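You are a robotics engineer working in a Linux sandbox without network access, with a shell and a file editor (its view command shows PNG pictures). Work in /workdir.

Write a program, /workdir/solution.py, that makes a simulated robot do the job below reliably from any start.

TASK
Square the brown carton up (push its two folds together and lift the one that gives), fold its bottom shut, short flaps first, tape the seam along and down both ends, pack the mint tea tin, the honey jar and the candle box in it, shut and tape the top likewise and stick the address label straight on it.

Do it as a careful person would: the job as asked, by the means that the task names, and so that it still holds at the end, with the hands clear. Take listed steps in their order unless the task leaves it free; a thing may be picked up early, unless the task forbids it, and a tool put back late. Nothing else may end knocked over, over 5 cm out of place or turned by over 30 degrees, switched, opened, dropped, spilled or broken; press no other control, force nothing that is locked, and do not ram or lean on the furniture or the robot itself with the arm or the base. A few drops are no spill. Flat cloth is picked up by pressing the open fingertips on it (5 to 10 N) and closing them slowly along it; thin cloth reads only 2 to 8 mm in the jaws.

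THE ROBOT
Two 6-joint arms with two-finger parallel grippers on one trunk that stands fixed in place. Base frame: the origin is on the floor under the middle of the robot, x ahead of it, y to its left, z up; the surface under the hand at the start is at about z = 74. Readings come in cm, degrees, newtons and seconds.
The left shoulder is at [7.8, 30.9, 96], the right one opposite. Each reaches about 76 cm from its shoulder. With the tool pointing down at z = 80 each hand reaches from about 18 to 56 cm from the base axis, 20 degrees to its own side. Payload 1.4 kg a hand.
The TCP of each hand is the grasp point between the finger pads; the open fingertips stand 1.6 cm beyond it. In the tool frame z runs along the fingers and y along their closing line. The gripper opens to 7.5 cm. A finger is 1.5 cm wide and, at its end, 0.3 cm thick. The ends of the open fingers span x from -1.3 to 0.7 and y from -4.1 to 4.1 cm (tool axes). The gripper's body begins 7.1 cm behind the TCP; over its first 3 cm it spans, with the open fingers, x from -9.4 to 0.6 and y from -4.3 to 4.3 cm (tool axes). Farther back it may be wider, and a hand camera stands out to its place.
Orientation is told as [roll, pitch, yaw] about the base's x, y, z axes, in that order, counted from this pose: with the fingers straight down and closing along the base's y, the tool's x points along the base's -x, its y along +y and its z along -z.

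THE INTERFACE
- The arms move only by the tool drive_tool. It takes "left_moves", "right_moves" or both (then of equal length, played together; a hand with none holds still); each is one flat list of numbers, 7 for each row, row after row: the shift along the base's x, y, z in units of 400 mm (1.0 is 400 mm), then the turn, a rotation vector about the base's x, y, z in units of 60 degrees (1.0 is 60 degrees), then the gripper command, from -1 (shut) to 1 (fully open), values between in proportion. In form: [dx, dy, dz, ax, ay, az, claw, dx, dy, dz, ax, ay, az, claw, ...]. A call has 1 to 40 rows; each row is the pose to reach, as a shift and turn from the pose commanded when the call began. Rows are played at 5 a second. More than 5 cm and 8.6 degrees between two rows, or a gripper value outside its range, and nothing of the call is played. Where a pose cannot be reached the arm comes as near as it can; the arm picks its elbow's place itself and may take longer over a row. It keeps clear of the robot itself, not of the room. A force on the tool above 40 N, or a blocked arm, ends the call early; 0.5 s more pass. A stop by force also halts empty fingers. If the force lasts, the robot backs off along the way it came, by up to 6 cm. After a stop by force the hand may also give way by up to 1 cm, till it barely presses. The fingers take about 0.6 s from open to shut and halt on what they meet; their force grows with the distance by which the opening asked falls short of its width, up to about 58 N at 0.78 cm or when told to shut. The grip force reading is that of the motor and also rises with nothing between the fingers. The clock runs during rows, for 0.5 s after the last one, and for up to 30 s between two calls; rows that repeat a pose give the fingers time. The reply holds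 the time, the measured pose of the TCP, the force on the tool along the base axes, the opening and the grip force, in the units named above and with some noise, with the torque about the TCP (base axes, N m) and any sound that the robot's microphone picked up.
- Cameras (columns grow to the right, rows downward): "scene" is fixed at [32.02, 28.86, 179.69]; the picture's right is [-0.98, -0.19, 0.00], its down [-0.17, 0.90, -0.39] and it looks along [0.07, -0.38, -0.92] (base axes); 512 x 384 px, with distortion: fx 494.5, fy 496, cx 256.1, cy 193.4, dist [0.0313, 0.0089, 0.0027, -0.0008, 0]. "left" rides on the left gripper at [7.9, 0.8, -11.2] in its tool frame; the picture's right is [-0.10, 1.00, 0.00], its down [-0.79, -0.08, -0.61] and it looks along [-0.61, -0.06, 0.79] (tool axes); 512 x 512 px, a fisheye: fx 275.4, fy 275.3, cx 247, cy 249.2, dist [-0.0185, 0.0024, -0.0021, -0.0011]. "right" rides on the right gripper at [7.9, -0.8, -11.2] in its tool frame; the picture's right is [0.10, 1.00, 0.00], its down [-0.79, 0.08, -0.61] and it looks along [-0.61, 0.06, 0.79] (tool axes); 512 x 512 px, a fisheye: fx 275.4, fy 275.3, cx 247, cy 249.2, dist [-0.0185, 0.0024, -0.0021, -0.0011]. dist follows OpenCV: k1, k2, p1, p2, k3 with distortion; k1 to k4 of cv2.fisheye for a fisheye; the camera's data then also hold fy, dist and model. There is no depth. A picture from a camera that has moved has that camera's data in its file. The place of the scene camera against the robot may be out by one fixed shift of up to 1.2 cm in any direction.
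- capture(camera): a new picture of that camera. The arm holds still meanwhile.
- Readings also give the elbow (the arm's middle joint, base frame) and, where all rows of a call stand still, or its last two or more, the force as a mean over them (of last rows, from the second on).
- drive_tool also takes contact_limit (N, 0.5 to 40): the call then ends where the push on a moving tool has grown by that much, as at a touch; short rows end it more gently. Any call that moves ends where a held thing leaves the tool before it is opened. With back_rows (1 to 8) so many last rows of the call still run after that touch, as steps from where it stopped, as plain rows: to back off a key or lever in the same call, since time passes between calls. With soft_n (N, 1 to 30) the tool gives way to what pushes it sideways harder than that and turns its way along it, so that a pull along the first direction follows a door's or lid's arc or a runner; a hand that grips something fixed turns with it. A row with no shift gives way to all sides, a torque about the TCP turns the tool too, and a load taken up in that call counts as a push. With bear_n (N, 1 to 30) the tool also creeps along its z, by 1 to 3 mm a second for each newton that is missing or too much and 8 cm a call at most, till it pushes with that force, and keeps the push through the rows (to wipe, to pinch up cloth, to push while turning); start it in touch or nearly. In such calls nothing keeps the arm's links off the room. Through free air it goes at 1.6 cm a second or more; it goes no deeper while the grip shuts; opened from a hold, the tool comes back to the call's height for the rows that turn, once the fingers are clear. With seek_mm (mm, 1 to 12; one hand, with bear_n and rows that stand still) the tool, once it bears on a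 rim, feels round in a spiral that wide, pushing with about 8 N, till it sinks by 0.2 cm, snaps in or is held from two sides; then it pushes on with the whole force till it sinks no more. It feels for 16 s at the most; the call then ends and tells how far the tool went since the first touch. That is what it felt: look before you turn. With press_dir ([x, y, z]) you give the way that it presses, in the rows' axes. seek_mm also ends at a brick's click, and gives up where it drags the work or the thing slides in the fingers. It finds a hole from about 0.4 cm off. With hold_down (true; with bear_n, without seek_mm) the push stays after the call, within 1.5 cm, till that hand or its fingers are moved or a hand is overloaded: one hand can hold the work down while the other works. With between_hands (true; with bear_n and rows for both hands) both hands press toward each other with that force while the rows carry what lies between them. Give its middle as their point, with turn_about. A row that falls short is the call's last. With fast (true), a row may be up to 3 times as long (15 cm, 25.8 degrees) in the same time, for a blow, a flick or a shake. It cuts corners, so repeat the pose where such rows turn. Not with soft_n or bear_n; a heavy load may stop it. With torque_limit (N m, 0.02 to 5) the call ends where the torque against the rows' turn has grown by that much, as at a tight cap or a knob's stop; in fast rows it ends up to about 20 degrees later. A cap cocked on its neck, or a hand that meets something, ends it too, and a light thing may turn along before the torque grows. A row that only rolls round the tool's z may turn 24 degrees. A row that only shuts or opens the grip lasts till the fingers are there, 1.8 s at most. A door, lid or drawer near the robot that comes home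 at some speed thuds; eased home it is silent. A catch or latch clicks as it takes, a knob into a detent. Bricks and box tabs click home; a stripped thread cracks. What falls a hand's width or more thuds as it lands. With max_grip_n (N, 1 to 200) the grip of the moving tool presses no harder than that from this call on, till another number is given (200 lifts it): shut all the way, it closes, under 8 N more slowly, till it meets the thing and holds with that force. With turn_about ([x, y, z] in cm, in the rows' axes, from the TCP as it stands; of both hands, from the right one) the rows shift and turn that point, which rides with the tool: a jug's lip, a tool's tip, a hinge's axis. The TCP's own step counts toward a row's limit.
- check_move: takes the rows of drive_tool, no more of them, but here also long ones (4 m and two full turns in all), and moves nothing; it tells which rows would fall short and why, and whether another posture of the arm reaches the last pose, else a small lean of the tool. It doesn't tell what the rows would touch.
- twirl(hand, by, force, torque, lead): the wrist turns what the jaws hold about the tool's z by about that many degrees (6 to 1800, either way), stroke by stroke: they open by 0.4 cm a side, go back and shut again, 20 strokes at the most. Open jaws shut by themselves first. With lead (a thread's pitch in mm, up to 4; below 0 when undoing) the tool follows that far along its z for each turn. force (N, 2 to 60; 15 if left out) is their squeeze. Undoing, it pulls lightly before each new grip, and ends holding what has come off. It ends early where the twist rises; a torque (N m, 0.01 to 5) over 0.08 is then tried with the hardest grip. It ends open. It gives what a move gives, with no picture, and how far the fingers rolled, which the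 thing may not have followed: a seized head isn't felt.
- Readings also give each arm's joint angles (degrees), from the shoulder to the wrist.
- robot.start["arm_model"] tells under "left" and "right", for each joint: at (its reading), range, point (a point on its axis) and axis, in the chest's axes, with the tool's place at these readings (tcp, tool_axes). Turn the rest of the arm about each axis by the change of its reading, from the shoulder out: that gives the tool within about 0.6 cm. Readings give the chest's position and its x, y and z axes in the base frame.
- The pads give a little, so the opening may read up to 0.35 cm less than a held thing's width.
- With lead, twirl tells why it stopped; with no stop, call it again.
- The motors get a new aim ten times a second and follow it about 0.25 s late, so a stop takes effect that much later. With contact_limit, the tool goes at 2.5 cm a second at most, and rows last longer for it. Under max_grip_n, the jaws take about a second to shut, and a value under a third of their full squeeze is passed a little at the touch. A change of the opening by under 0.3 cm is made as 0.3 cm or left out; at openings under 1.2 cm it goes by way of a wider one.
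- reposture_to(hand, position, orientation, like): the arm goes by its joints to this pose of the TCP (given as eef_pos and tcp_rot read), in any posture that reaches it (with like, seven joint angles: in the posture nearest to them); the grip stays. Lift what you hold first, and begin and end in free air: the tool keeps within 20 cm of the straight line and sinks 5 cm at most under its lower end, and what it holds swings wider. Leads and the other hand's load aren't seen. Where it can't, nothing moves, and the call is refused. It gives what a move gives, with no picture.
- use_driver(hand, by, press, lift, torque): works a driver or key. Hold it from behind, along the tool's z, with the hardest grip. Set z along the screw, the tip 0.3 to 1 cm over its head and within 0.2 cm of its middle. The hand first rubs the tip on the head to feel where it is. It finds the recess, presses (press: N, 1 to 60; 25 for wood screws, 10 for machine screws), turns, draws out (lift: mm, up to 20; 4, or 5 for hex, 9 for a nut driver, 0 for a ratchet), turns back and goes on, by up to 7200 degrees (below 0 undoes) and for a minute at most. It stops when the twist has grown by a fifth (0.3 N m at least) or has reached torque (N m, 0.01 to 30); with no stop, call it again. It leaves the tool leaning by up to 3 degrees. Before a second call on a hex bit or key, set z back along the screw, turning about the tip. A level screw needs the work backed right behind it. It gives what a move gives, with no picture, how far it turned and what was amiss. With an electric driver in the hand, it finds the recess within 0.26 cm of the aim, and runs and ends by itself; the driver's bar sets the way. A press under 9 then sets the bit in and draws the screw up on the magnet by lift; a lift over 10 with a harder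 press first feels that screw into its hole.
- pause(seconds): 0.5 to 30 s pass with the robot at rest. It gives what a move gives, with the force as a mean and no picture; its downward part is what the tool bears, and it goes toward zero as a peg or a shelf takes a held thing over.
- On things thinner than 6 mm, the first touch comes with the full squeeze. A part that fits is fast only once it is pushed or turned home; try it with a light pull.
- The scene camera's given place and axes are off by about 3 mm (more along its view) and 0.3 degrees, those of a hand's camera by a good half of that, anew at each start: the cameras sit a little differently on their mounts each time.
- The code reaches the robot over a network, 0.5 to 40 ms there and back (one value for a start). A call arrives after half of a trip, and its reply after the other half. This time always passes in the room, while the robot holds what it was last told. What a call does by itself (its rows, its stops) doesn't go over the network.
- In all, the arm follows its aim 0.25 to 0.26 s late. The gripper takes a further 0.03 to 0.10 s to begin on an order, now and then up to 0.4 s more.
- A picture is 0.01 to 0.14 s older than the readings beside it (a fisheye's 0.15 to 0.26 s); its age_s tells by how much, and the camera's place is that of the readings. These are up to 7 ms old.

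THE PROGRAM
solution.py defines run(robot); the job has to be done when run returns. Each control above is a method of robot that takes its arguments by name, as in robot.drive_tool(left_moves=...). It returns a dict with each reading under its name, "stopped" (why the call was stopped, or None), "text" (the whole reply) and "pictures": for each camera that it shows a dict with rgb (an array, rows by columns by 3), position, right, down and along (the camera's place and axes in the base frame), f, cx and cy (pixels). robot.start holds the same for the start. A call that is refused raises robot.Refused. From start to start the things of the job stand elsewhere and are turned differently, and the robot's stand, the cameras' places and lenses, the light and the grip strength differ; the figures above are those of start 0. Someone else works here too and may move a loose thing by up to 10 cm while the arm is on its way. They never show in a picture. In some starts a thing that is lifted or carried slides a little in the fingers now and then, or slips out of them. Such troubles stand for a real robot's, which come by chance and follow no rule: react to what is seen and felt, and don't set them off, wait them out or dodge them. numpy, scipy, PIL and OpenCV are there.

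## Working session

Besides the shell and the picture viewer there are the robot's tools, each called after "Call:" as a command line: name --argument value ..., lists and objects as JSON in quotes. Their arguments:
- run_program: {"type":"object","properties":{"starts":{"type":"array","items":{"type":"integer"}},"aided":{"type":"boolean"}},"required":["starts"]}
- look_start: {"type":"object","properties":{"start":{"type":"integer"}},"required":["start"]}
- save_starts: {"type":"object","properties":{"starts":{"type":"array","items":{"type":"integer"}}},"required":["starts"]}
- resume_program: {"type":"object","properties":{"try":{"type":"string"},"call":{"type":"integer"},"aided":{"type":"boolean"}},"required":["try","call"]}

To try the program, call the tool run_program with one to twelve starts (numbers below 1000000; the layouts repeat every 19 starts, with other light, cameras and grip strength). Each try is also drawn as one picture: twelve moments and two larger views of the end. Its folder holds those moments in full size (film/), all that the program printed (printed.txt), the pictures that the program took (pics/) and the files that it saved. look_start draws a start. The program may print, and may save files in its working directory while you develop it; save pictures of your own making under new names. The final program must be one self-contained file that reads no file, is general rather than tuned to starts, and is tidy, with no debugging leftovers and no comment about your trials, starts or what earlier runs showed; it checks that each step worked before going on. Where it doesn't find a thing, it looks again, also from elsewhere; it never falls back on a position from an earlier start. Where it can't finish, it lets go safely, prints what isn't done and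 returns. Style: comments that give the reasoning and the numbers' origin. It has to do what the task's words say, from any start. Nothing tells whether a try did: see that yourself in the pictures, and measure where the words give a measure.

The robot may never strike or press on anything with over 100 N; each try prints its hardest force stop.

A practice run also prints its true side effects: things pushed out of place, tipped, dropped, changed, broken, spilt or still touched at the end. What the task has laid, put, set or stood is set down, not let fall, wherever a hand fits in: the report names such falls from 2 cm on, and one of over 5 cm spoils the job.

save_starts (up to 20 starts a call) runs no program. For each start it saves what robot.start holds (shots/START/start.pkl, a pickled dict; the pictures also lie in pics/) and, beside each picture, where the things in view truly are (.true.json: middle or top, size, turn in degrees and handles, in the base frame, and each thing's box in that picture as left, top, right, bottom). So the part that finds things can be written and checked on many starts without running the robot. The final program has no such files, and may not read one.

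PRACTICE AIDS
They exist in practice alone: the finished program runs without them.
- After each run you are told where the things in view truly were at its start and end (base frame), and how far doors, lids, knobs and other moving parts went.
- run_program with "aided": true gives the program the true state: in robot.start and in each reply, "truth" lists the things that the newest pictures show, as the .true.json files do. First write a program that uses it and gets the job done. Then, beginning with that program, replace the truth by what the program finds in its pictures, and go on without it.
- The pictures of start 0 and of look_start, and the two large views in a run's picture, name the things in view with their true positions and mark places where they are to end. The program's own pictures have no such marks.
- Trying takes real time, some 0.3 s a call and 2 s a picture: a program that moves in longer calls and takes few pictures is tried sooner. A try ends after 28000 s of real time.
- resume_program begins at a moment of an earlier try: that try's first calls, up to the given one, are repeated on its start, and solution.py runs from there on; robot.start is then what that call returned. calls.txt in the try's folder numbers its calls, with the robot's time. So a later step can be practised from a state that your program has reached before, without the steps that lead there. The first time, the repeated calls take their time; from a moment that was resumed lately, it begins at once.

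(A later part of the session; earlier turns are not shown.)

```bash
cd /workdir && ls && wc -l p/*.py && cat s1.py && cat p/i_square.py
```

```text
a.txt
b.txt
ba.py
ba2.py
ba3.py
ba4.py
ba5.py
build.py
cal
cal.py
data.py
dry.py
e.py
e1.py
e2.py
ed.py
fake.py
fitf.py
fitm.py
last.sh
lay.py
lg.sh
lo.sh
lr.sh
mont.py
over.py
p
p_bak102
pics
plot.py
q1.py
q2.py
q3.py
runs
s1.py
short.sh
shots
sight.pkl
sm.sh
sol.py
solution.py
src
start0
statics.py
t.py
t1.py
t2.py
t3.py
t4.py
t5.py
t6.py
t7.py
v
x1.py
x2.py
xw.py
zoom.py
   222 p/a_base.py
   266 p/b_robot.py
   300 p/c_plan.py
    92 p/d_calib.py
   170 p/e_things.py
   155 p/f_see.py
   166 p/g_bench.py
    92 p/h_gun.py
   339 p/i_square.py
   124 p/j_flaps.py
   127 p/k_tape.py
    86 p/l_pack.py
    68 p/m_label.py
    51 p/n_run.py
    93 p/z_dev.py
  2351 total
def st_aside(b): b.gun0 = b.__dict__.get('gun0') or b.things['tape gun']; lay_gun_aside(b, flat_place(b))
def st_back(b): take_gun(b, PLAIN_GRIP); set_down(b, b.right, b.gun0); park(b.rig, b.right, b.space())
def st_label(b): b.look(b.carton, b.left, b.right, aim=True); park(b.rig, b.right, b.space()); stick_label(b); park(b.rig, b.left, b.space())
def st_top(b):
    for g in GOODS: b.things.pop(g.name, None)
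    fold_top(b)
def st_bottom(b): b.failures and square_up(b); fold_bottom(b)
STEPS = dict(aside=st_aside, open=open_carton, square=square_up, bottom=st_bottom, tape=shut_bottom, over=tip_over, spread=turn_over, tin=lambda b: pack(b, TIN.name), jar=lambda b: pack(b, JAR.name),
             candles=lambda b: pack(b, CANDLES.name), top=st_top, tape2=tape_seam, back=st_back, label=st_label)
def dev_steps(bench, first, last):
    names = list(STEPS)
    for k in names[names.index(first):names.index(last) + 1]: attempt(bench, STEPS[k]); mark(bench, k)
def dev_main(robot):
    bench = dev_survey(robot); mark(bench, 'survey'); dev_steps(bench, 'aside', 'tape')
# ---------------------------------------------------------------- squaring the carton up

def part_way(carton, change, share):
    """The carton when this share of a change to its fields is made."""
    return replace(carton, **{name: getattr(carton, name) * (1 - share) + to * share for name, to in change.items()})


def flat_place(bench):
    """Where the flat carton leaves room for a leaning hand at each fold, and far enough out to be taken by a flap."""
    flat = bench.carton
    outline = rectangle(0, 0, 0, LENGTH + WIDTH, HEIGHT + 2 * FLAP, 4)[:, 0]
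    hands = grid([-26.5, -23, 21], [-6, -2, 2, 6], [5])
    wish = (np.clip(flat.x, 39, 43), np.clip(flat.y, -26, -20), np.clip(flat.yaw, -90, -78))
    gun = bench.things.pop(GUN.name)
    place = bench.best_place(flat, wish, (2, 4, 6), np.vstack([balls(outline, 1.5), balls(hands, 3.5)]))
    bench.note(gun)
    return place


def fold_points(carton, skew):
    """Fingertip points: at the lower left crease, and beside the upper right one when the walls stand at this angle.

    The flat carton gives at 15 to 25 N if the right finger bears on the upper board of its fold. On the lower one it locks.
    """
    R = rz(carton.yaw)
    crease = vec(carton.x, carton.y, TABLE) + R @ X * (LENGTH - WIDTH * cos(carton.skew)) / 2
    height = WIDTH * sin(skew) - np.interp(skew, (FLAT, 30), (0.4, 1.7))
    return crease + R @ vec(-LENGTH - 0.25, 0, 0.1), crease + R @ vec(0.45 + WIDTH * cos(skew), 0, height)


def open_carton(bench):
    """Slides the carton into the open between the fingers, pushes its folds together and lifts the right one."""
    enough = 45 - 3 * bench.failures
    if bench.carton.skew > enough or not bench.carton.lying:
        return
    rig, left, right = bench.rig, bench.left, bench.right
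    place, force = flat_place(bench), min(27 + 2 * bench.failures, 31)
    # The stages, at keys 0 to 2: as it lies, at its new place, and open as far as the left finger lets it.
    start = bench.carton.skew if bench.carton.skew > 10 else FLAT
    skews = (start, start, 102)

    def state(key):
        return part_way(bench.carton, dict(x=place.x, y=place.y, yaw=place.yaw), min(key, 1))

    def rotations(*leans):
        """The fingers' flat side toward the fold, with a lean from leans[key]."""
        def choose(key):
            along, out, flip = grid(range(-30, 31, 5), leans[key], (0, 180)).T
            return rz(state(key).yaw) @ rx(along) @ ry(out) @ rz(90 + flip) @ DOWN
        return choose

    # The left finger leans out of the rising wall's way. The right one stands upright: its wedge then meets the upper board.
    choices = {left: rotations((-4, -10, -16, -22, -28), (-30,), (-39,)), right: rotations((-4, 1), (1,), (6,))}
    paths = {arm: lambda key, i=i: fold_points(state(key), np.interp(key, range(3), skews))[i] for i, arm in ((1, right), (0, left))}
    things = Space(BODY + boxes_of(bench.others('carton')), [TABLE_TOP])
    poses, level = {}, {left: 0, right: 0}

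    def pose(arm, key, out=0.0, up=0.0, squeeze=0.0):
        p, R = poses[arm](key)
        inward = rz(state(key).yaw) @ X * arm.side
        # The left finger is kept on the table, or it rides up over the thin fold.
        return p - inward * out + Z * (up + level[arm]), R, inward * squeeze + (inward * 2 - Z * 4) * (arm is left and up == 0)

    def hover(_):
        poses.update(plan_tips(rig, paths, range(3), lambda arm, key: things, choices, stiff=6))
        return {arm: pose(arm, 0, out=1, up=6)[:2] for arm in paths}

    def go(keys, squeezes, **options):
        rig.follow({arm: [pose(arm, key, squeeze=push) for key, push in np.broadcast(keys, squeezes)] for arm in paths}, **options)

    def swing(*angles):
        """The squeeze that holds the carton open falls as it opens, as in a toggle. Returns how much closer the fingers have come than planned."""
        angles = np.concatenate([np.linspace(a, b, 2 + int(abs(b - a) / 3)) for a, b in zip(angles, angles[1:])])
        keys = np.interp(angles, skews[1:], (1, 2))
        go(keys, np.interp(angles, (10, 14, 22, 30, 45, 60, 72), (force, force - 3, 17, 11, 6, 3.5, 2)) if start == FLAT else 3)
        return slack()

    def slack():
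        print('  slack', '%.1f' % ((left.lag - right.lag) @ rz(place.yaw) @ X))  # DEV
        return (left.lag - right.lag) @ rz(place.yaw) @ X

    bench.approach('carton', hover, gap=0)
    rig.follow({arm: [pose(arm, 0, out=1, up=1.5), pose(arm, 0, out=1, up=0.2), pose(arm, 0, out=1)] for arm in paths})
    if start == FLAT:
        # The fold is only 0.8 cm thick, so the right finger feels for the table. After a failure it stays lower.
        rig.move(right, (*pose(right, 0, out=1, up=-0.5)[:2], -3 * Z), hold=3)
        level[right] = np.clip(right.lag[2], -0.7, 0.7) - 0.3 * (bench.failures % 2)
        print('  level %.1f' % right.lag[2])  # DEV
    for keys in ((0, 0, 0), np.linspace(0, 1, 9)):
        go(keys, 5 if start == FLAT else 2, step=0.6)
        if slack() > 3:
            raise Trouble("a finger slipped off the carton's fold")
    opened = replace(bench.note(place), skew=50).slid(WIDTH / 2 * (cos(50) - cos(start)))
    bench.doubts = [opened]
    if start == FLAT:
        # The right fold is raised a little, so that it is free to give while the squeeze grows.
        go(np.interp((FLAT, FLAT, 5, 7.5, 10), skews[1:], (1, 2)), (8, 11, 14, 14, 14))
        for push in np.linspace(17, force, 5):
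            go(np.interp([10], skews[1:], (1, 2)), push, hold=2)
    # Where the carton has only tilted up, flat as it was, the fingers stay too far apart.
    if swing(max(start, 10), max(start, 45)) < -1.2:
        go(np.linspace(1.4, 1, 12), 6)
        rig.follow({arm: [pose(arm, 1, out=2, up=1)] for arm in paths})
        raise Trouble('the carton does not open')
    swing(45, skews[2])
    rig.robot.pause(seconds=8)
    # The right finger may have slid over the upper fold, so it stays high until it is past it.
    high, last = np.interp((62, 44), skews[1:], (1, 2))
    go(np.linspace(2, high, 9), 0)
    rig.follow({left: [pose(left, last), pose(left, last, out=1.5, up=1.5)], right: [pose(right, high, out=5, up=0.5), pose(right, last, out=1.5)]})
    park(rig, left, bench.space('carton').plus(opened.boxes()))
    # Right before the shoulder its flap is hard to reach, so it is pushed into the room that the left hand has left.
    room = [box_distance(opened.slid(-far).edges()[0], things.things).min() for far in range(25)]
    far = next(far for far in range(25) if opened.slid(-far).y > -21 or room[far] < min(3.5, room[0] - 0.5) or far == 24)
    bench.doubts = [opened.slid(-far)]
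    rig.move(right, pose(right, last, out=-far), pose(right, last, out=3 - far))
    if bench.settle_doubt(skew=14).skew < enough:
        raise Trouble('the carton does not stay open')


def pinch(carton, name, x, bend=0, back=0):
    """A pose with a flap between the jaws, or that far back from there, the hand bent against the flap by this angle.

    x: offset along the hinge, the hand's turn in the flap's plane, a half turn about the fingers, and the grip's depth.
    """
    hinge, out, _ = carton.flap(name, getattr(carton, name))
    _, up, fold = carton.flap(name, getattr(carton, name) + bend)
    along = np.cross(fold, up)
    R = np.stack([along, fold, up], -1) @ ry(x[..., 1]) @ rz(180 * (x[..., 2] > 0)) @ DOWN
    return hinge + along * x[..., :1] + out * (FLAP - x[..., 3:4]) + unit(out + 2 * up) * back, R


def take_flaps(rig, poses):
    """Shuts the jaws of each arm on a flap. poses(back): {arm: pose}."""
    rig.follow({arm: [poses(6)[arm], pose] for arm, pose in poses(0).items()})
    if max(norm(arm.lag) for arm in poses(0)) > 1.8:
        raise Trouble("a finger met the edge of the carton's flap")
    for arm in poses(0):
        arm.grip = 0
    rig.follow({arm: [pose] for arm, pose in poses(0).items()}, hold=6, max_grip_n=30)
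    if min(arm.gap for arm in poses(0)) < 0.15:
        raise Trouble("the fingers missed the carton's flap")


class FlapGrips:
    """Each hand holds one of two opposite flaps. What they do is told as changes to the carton's fields."""

    def __init__(self, bench, names, farthest, last):
        """Takes the flaps so that the hands can go on to the change farthest, and let go after the change last."""
        self.bench, self.rig, self.last, self.plans = bench, bench.rig, last, {}
        self.names = dict(zip(self.rig.arms, names if names == SHORT else names[::-1]))
        carton = bench.approach('carton', lambda carton: self.plan(carton, replace(carton, **farthest)), gap=4.5, skew=4)
        take_flaps(self.rig, lambda back: self.poses(carton, back))

    def pose(self, arm, carton, x, back):
        """x[4]: how far the hand leans outward at least, which keeps the two apart while the carton is still narrow."""
        name = self.names[arm]
        return pinch(carton, name, x, np.minimum(-x[..., 4] - getattr(carton, name), 0), back)

    def poses(self, carton, back=0):
        return {arm: self.pose(arm, carton, x, back) for arm, x in self.plans.items()}

    def plan(self, carton, farthest):
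        self.plans.clear()
        for arm in self.rig.arms * 2:
            other, reach = self.rig.other(arm), 7 if self.names[arm] in LONG else 4

            def cost(x):
                total = norm(x[:, [0, 1, 4]] / (3, 20, 8)) ** 2 + 3 * (3.5 - x[:, 3])
                for now, back in ((carton, 0), (carton, 6), (farthest, 0), (replace(carton, **self.last), 6)):
                    loose = [now.boxes()[4 + (SHORT + LONG).index(name)] for name in SHORT + LONG if name not in self.names.values()]
                    space = self.bench.space('carton').plus(work=loose)
                    if other in self.plans:
                        space = space.beside(other, other.solve(*self.pose(other, now, self.plans[other], back))[0], 4.5)
                    total = posture_cost(arm, *self.pose(arm, now, x, back), 4.5, space, total, 1.5, 200)
                return total

            self.plans[arm], least = search(cost, (-reach, -55, -1, 2.2, 0), (reach, 55, 1, 3.5, 20), 800, 3)
            cost(self.plans[arm][None]); print('  hand pair', arm.name, self.plans[arm], '%.0f' % least)  # DEV
        return self.poses(carton, 6)

    def go(self, change, **options):
        """The flaps swing round their hinges, so the way is taken in steps of a few degrees."""
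        carton = self.bench.carton
        count = 1 + int(max(abs(to - getattr(carton, name)) for name, to in change.items()) / 6)
        way = [self.poses(part_way(carton, change, share)) for share in np.arange(1, count + 1) / count]
        self.rig.follow({arm: [poses[arm] for poses in way] for arm in self.plans}, **options)
        self.bench.note(replace(carton, **change))

    def let_go(self):
        """Waits until the creases have set, and eases the flaps back to where they will stay."""
        self.rig.robot.pause(seconds=7)
        for arm in self.rig.arms:
            arm.trim = np.zeros(6)
        self.go(self.last)
        for arm in self.rig.arms:
            arm.grip = 3.5
        self.go(self.last, hold=3)
        self.rig.follow({arm: [pose] for arm, pose in self.poses(self.bench.carton, 6).items()}, step=1.5)


def shear(bench, held):
    """Each hand takes a long flap of the standing carton, and they move past each other till the walls meet at this angle.

    The flaps are bent outward meanwhile, which clears the way for the short ones.
    """
    grips = FlapGrips(bench, LONG, dict(skew=held, near=-55, far=-55), dict(skew=90, near=-20, far=-20))
    grips.go(dict(near=-20, far=-20))
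    grips.go(dict(skew=held), hold=6, steer=bench.rig.arms)
    grips.go(dict(near=-55, far=-55), hold=3)
    grips.go(dict(near=-5, far=-5))
    grips.let_go()
    return bench.look(bench.carton, *bench.rig.arms, aim=True, skew=14)


def set_square(bench):
    """Card springs back by a third, so the creases have to be held at about 140 degrees to stay square."""
    held = 142
    for _ in range(4):
        if abs(bench.carton.skew - 90) < 4:
            return
        before = bench.carton.skew
        skew = shear(bench, held if before < 90 else 65).skew
        held = min(held + (90 - skew) / 0.62, 155)
    raise Trouble('the carton does not stay square')


# ---------------------------------------------------------------- turning it over

def best_hand(arms, cost, low, high, what):
    """The arm and the parameters with the least cost(arm, rows of parameters)."""
    plans = {arm: search(lambda x: cost(arm, x), low, high, 700, 4) for arm in arms}
    arm = min(plans, key=lambda arm: plans[arm][1])
    cost(arm, plans[arm][0][None]); print('  hand', what, arm.name, plans[arm][0], *['%.0f' % plan[1] for plan in plans.values()])  # DEV
    if plans[arm][1] > 150:
        raise Trouble(f'no hand can {what}')
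    return arm, plans[arm][0]


def carry(bench, place, arms):
    """Takes the carton by its far long flap, the upper one as it lies, and stands it at this place with that end up.

    The hand keeps its hold; returns a function that lets go.
    """
    rig, plan = bench.rig, []

    def state(carton, x, share):
        """x[4] and x[5]: the flap's bend as the carton lies and as it stands, which spares the wrist its extremes."""
        bent = replace(carton, far=-x[..., 4]) if carton.lying else carton
        return part_way(bent, dict(x=place.x, y=place.y, yaw=place.yaw, lying=0, far=x[..., 5] if carton.lying else carton.far), share)

    def pose(carton, x, share, back=0):
        if share:
            return pinch(state(carton, x, share), 'far', x, 0, back)
        return pinch(carton, 'far', x, state(carton, x, 0).far - carton.far, back)

    def hover(carton):
        def cost(arm, x):
            space = bench.space('carton').beside(rig.other(arm))
            # Held beside its centre of mass, the carton would turn in the jaws.
            total = norm((x[:, [0, 1, 4, 5]] - (WIDTH / 2 * cos(carton.skew), 0, 0, 0)) / (2, 25, 14, 6)) ** 2 + 2 * (3.5 - x[:, 3])
            for share, up, back in (0, 0, 0), (0, 0, 6), (1, 0, 0), (1, 0, 6), (0.25, 4, 0), (0.5, 4, 0), (0.75, 4, 0), (1, 4, 0):
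                p, R = pose(carton, x, share, back)
                work = () if up else state(carton, x[0], share).boxes()[:7]
                total = posture_cost(arm, p + up * carton.lying * Z, R, 4, space.plus(work=work), total, 1.5)
            return total

        plan[:] = arm, x = best_hand(arms, cost, (-6, -50, -1, 2.4, 5, 0), (7, 50, 1, 3.5, 48, 15), 'take the carton by its flap')
        return {arm: pose(carton, x, 0, 6)}

    def let_go():
        rig.jaws(arm, 3)
        rig.move(arm, pose(carton, x, 1, 6), step=1.5)

    for arm in rig.arms:
        park(rig, arm, bench.space())
    carton = bench.approach('carton', hover, gap=6)
    arm, x = plan
    take_flaps(rig, lambda back: {arm: pose(carton, x, 0, back)})
    bench.doubts = [carton]
    way = [pose(carton, x, share) for share in np.linspace(0.01, 1, 10)]
    rig.move(arm, *[(p + Z * min(4, 2 + i) * carton.lying, R) for i, (p, R) in enumerate(way)], step=1.5)
    rig.settle(arm)
    rig.move(arm, way[-1], step=0.6, hold=2)
    bench.note(replace(state(carton, x, 1), far=0 if carton.lying else carton.far))
    return let_go


def stand_up(bench, place):
    now = bench.carton
    if now.lying or norm((now.x - place.x, now.y - place.y)) > 3.5 or abs(now.yaw - place.yaw) > 7:
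        carry(bench, place, bench.rig.arms)()
        if bench.look(bench.carton, *bench.rig.arms, aim=True, skew=8).lying:
            raise Trouble('the carton does not stand')


def tip_over(bench):
    """Tips the carton off its open flaps and onto its far wall, by pressing on its taped bottom near that edge.

    At about 30 degrees the flaps slip back on the table, so it lies down almost in place.
    """
    rig, plan = bench.rig, []
    if bench.carton.under:
        return

    def press(carton, x, angle):
        """x: offset along the edge, the hand's lean along the edge and across it, and a half turn.

        The fingers' flat side faces the way it falls, and guides it down.
        """
        lever = rx(-angle) @ vec(0, -1.3, HEIGHT + FLAP + 0.1)
        point = carton.at(0, WIDTH / 2 + 0.2, -HEIGHT / 2 - FLAP) + (lever + x[..., :1] * X) @ carton.R.T
        R = carton.R @ rx(x[..., 2] * angle / 35) @ ry(x[..., 1]) @ rz(180 * (x[..., 3] > 0)) @ DOWN
        return *tip_at(point, R), carton.R @ unit(lever) * (angle / 12 - 5)

    def hover(carton):
        def cost(arm, x):
            space = bench.space('carton').beside(rig.other(arm))
            total = norm(x[:, :3] / (2, 30, 5)) ** 2
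            for angle, up in ((0, 0), (0, 3), (18, 0), (35, 0), (35, 5)):
                pose = raised(press(carton, x, angle), up)
                total = posture_cost(arm, *pose, 0, space.plus(work=() if angle else carton.boxes()), total, 1.5, keep=100)
            return total

        plan[:] = arm, x = best_hand(rig.arms, cost, (-5, -45, -10, -1), (5, 45, 25, 1), 'tip the carton over')
        return {arm: raised(press(carton, x, 0), 3)}

    for arm in rig.arms:
        park(rig, arm, bench.space())
    carton = bench.approach('carton', hover, gap=0)
    arm, x = plan
    rig.move(arm, raised(press(carton, x, 0), 2))
    rig.settle(arm)
    # Once it lies, the open end counts as the upper one.
    bench.doubts = [Carton(*carton.at(0, 8, 0)[:2], carton.yaw, under=90, lying=1)]
    rig.move(arm, press(carton, x, 0)[:2], *[press(carton, x, angle) for angle in range(36)], hold=10)
    rig.move(arm, raised(press(carton, x, 35), 5), step=0.6)
    if not bench.settle_doubt(skew=6).lying:
        raise Trouble('the carton does not tip over')
```

```bash
cd /workdir && cat p/g_bench.py p/n_run.py
```

```text
# ---------------------------------------------------------------- the bench: what is known about the table

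class Bench:
    """The robot with what it has seen of the table."""

    def __init__(self, rig):
        self.rig, self.left, self.right = rig, rig.left, rig.right
        self.things = {}         # by name, all that stands on the table
        self.doubts = []         # how else the carton may stand, while a step is under way
        self.failures = 0        # of the step that is under way
        self.views = []          # the latest look
        self.bare = None         # for each square cm, the distance to the table's edge or to something unknown

    @property
    def carton(self):
        return self.things['carton']

    def note(self, thing):
        self.things[thing.name] = thing
        return thing

    def others(self, *names):
        return [thing for thing in self.things.values() if thing.name not in names]

    def space(self, *without):
        return Space(BODY + [TABLE_TOP] + boxes_of(self.others(*without)))

    def bare_at(self, points):
        x, y = np.clip(np.round(points[..., :2] - (10, -90)).astype(int), 0, (69, 139)).T
        return self.bare[x, y].T

    def view(self, arm, target, space, way=None, distance=36.0):
        """A hand camera's picture of the target, if possible from this direction."""
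        rig = self.rig
        space = space.beside(rig.other(arm))
        blockers = link_boxes(-arm.side, rig.other(arm).q, 0) + BODY

        def poses(x):
            sight = rz(x[:, 0]) @ ry(90 + x[:, 1])
            # The fingers cover the picture's lower half; what lies 12 degrees off the tool's axis is in the clear.
            R = sight @ rz(x[:, 2]) @ ry(12)
            eye = target - sight[..., 2] * x[:, 3:]
            return eye - R @ (EYE * (1, arm.side, 1)), R, eye

        def cost(x):
            p, R, eye = poses(x)
            q = arm.solve(p, R)[0]
            wish = ((x[:, 3] - distance) / 6) ** 2 + (norm(q - arm.aim) / 120) ** 2
            wish += 12 * (1 - unit(eye - target) @ (Z if way is None else unit(way)))
            line = target + np.linspace(0.2, 1, 6)[:, None, None] * (eye - target)
            return posture_cost(arm, p, R, arm.grip, space, wish + 5 * (box_distance(line, blockers).min(0) < 4), room=4, keep=120)

        x, least = search(cost, (-180, 25, -180, 0.7 * distance), (180, 90, 180, 1.4 * distance), 2500, 3)
        if least > 200:
            raise Trouble(f'the {arm.name} camera cannot be brought to bear')
        p, R, _ = poses(x[None])
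        travel(rig, arm, (p[0], R[0]), space, hold=3)
        return rig.capture(arm.name)

    def look(self, model, *arms, aim=False, least=0.25, **more):
        """Finds a thing that should be where the model has it, but may have been moved by a hand's breadth.

        The first pictures are taken from where the arms stand, unless aim is set. more: other fields to fit.
        """
        doubts, others = [guess for guess in self.doubts if guess.name == model.name], self.others(model.name)
        for way, turn in ((Z + 0.5 * Y, 30), (Z - 0.5 * X, 60), (Z + 0.5 * X, 90)):
            space = self.space(model.name).plus(boxes_of([model, *doubts]))
            cameras = [self.view(arm, model.at(), space, way * (1, arm.side, 1)) if aim else self.rig.capture(arm.name) for arm in arms]
            self.views = [View(camera, self.rig) for camera in cameras + [self.rig.capture('scene')]]
            found, score = locate(self.views, model, 0, 8, others, **more)
            fits = [locate(self.views, model, 12, turn, others, **more)]
            fits += [locate(self.views, guess, 12, turn, others, skew=min(guess.skew / 4, 12)) for guess in doubts]
            moved, better = max(fits, key=lambda fit: fit[1])
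            if better > score + 0.05:
                found, score = moved, better
            report(self, model, found, score, fits)  # DEV
            if score > least:
                self.doubts = [] if doubts else self.doubts
                return self.note(found)
            aim = True
        raise Trouble(f'the {model.name} is not to be seen')

    def settle_doubt(self, **more):
        """Looks whether the carton has come to stand as was hoped, or is still as it was."""
        hoped, self.doubts = self.doubts[0], [self.carton]
        self.note(hoped)
        return self.look(hoped, *self.rig.arms, aim=True, **more)

    def approach(self, name, poses, gap, **more):
        """Brings the hands to poses(thing), {arm: pose}, and sees from there where the thing is now."""
        for _ in range(4):
            thing = self.things[name]
            planned = poses(thing)
            for arm, pose in planned.items():
                travel(self.rig, arm, pose, self.space(), gap, hold=3)
            seen = self.look(thing, *planned, **more)
            there = all(norm(arm.goal[0] - pose[0]) < 0.1 for arm, pose in planned.items())
            if there and norm(seen.at() - thing.at()) < 1.5 and abs(seen.yaw - thing.yaw) < 9:
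                return seen
        raise Trouble(f'the {name} does not stay where it is')

    def best_place(self, thing, wish, give, room, extra=lambda places: 0):
        """The thing at the place (x, y, yaw) that comes nearest to the wish and leaves it room.

        give: by how much each may miss the wish at a cost of 1. room: balls, in the thing's frame and with their height
        above the table, that have to be free; those on the table also have to lie on its bare top.
        """
        boxes = BODY + boxes_of(self.others(thing.name))

        def cost(places):
            points = point_of(*places.T[:2], TABLE)[:, None] + room[:, :3] @ rz(-places[:, 2])
            lack = np.maximum(room[:, 3] - box_distance(points, boxes), 0).max(1)
            off = np.maximum(1 - self.bare_at(points[:, room[:, 2] == 0]) / 2, 0).mean(1)
            return norm((places - wish) / give) ** 2 + 9 * lack ** 2 + 40 * off + extra(places)

        (x, y, yaw), least = search(cost, vec(*wish) - 4 * vec(*give), vec(*wish) + 4 * vec(*give), 1500, 4)
        print('  place', thing.name, fmt((x, y, yaw)), 'cost %.1f' % least)  # DEV
        return replace(thing, x=x, y=y, yaw=yaw)

    def survey_pictures(self):
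        """Pictures from above of each arm's side of the table."""
        cameras = []
        for arm, targets in ((self.left, ((36, 16), (42, -8))), (self.right, ((40, -26), (38, -54)))):
            cameras += [self.view(arm, vec(*target, TABLE + 3), UNSEEN, distance=42) for target in targets]
            park(self.rig, arm, UNSEEN)
        return cameras

    def find_all(self, cameras):
        """Finds everything, in the parts of the table that the arms can work in. The last four cameras look from above."""
        rig, views = self.rig, [View(camera, self.rig) for camera in cameras]

        def find(model, where, far, turn, least=0.3, **more):
            guess = replace(model, **dict(zip(('x', 'y', 'yaw'), where)))
            region = guess.at() + grid([-1, 0, 1], [-1, 0, 1], [0]) * far * 0.7
            # Each part of the region is searched in the views that show it best.
            quality = np.array([view.sees(region, []) * unit(view.camera.p - region)[:, 2] / norm(view.camera.p - region) for view in views])
            found = locate([views[i] for i in np.unique(np.argsort(-quality, 0)[:2])], guess, far, turn, self.others(model.name), **more)[0]
            found, score = locate(views, found, 0, min(turn, 10), self.others(model.name), **more)
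            if score < least:
                raise Trouble(f'the {model.name} is not to be seen')
            return self.note(found)

        # Matching pictures with one another leaves the height of the whole open by a centimetre or two; the label settles it.
        label = find(LABEL, (50, 14, 0), 24, 50, z=2)
        drop = Z * (label.z - TABLE)
        rig.scene_shift, rig.left.shift, rig.right.shift = rig.scene_shift - drop, rig.left.shift - drop, rig.right.shift - drop
        for camera in cameras:
            camera.place(rig)
        self.note(replace(label, z=TABLE))
        find(LEAFLET, (60, -17, 0), 20, 20)
        find(GUN, (40, -54, 0), 22, 50)
        find(Carton(0, 0, 0, FLAT, lying=1), (38, -24, -95), 20, 40, least=0.2)
        candles, tin = find(CANDLES, (36, 16, 0), 26, 90), find(TIN, (36, 16, 0), 26, 45)
        middle, row = (candles.at() + tin.at()) / 2, candles.at() - tin.at()
        jar = find(JAR, (*middle[:2], 0), 12, 0, least=0.25)
        # The tray's rim hardly shows against the table, but the goods stand in a row along its middle.
        find(TRAY, (jar.x, jar.y, math.degrees(math.atan2(row[1], row[0]))), 0, 5, least=0)
        self.map_table(views)

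    def map_table(self, views):
        """Bare table is what looks like wood from some side, or lies under a known thing."""
        cells = grid(range(10, 80), range(-90, 50), [TABLE]).reshape(70, 140, 3)
        wood = np.sort([view.tint_match(cells, 0)[0] for view in views], 0)[-2] > 0.55
        known = box_distance(cells + Z, boxes_of(self.others('carton'))) < 2.5
        bare = cv2.morphologyEx(np.uint8((wood | known) & (cells[..., 0] > 16)), cv2.MORPH_CLOSE, np.ones((3, 3)))
        self.bare = cv2.distanceTransform(np.pad(bare, 1), cv2.DIST_L2, 3)[1:-1, 1:-1]
# ---------------------------------------------------------------- the job

def bottom_place(bench):
    # There has to be room for the carton to be sheared both ways, and behind it for it to be tipped over.
    room = [grid([-15, 15], [-5, 5], [3, 20]), grid([-11, -4, 4, 11], [14], [0.1]), grid([-11, -4, 4, 11], [19], [13])]
    return work_place(bench, Carton(0, 0, 0), (36, -21, -58), (3, 3, 4), balls(np.vstack(room), 2))


def top_place(bench):
    # The flaps are spread over the goods' heads, but must leave the hand a way to them.
    return work_place(bench, Carton(0, 0, 0, under=90), (38, -12, -74), (3, 2, 10), balls(rectangle(0, 0, 8, LENGTH + 6, WIDTH + 6, 4)[:, 0], 3))


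def square_up(bench):
    open_carton(bench)
    stand_up(bench, bottom_place(bench))
    set_square(bench)


def shut_bottom(bench):
    if max(bench.carton.near, bench.carton.far) < 70:
        if bench.failures:
            square_up(bench)
        fold_bottom(bench)
    tape_seam(bench)


def turn_over(bench):
    tip_over(bench)
    stand_up(bench, top_place(bench))
    spread_flaps(bench)
    park(bench.rig, bench.right, bench.space())


def shut_top(bench):
    fold_top(bench)


def attempt(bench, step):
    """Runs a step. Each step starts from what it sees, so after a failure it can be run again."""
    for bench.failures in range(4):
        try:
            if bench.failures:
                withdraw(bench)
            if bench.doubts:
                bench.settle_doubt(skew=8)
            return step(bench)
        except Trouble as trouble:
            print('  !! RETRY', trouble, [f.name for f in traceback.extract_tb(trouble.__traceback__)][1:])  # DEV
            last = trouble
    raise last
```

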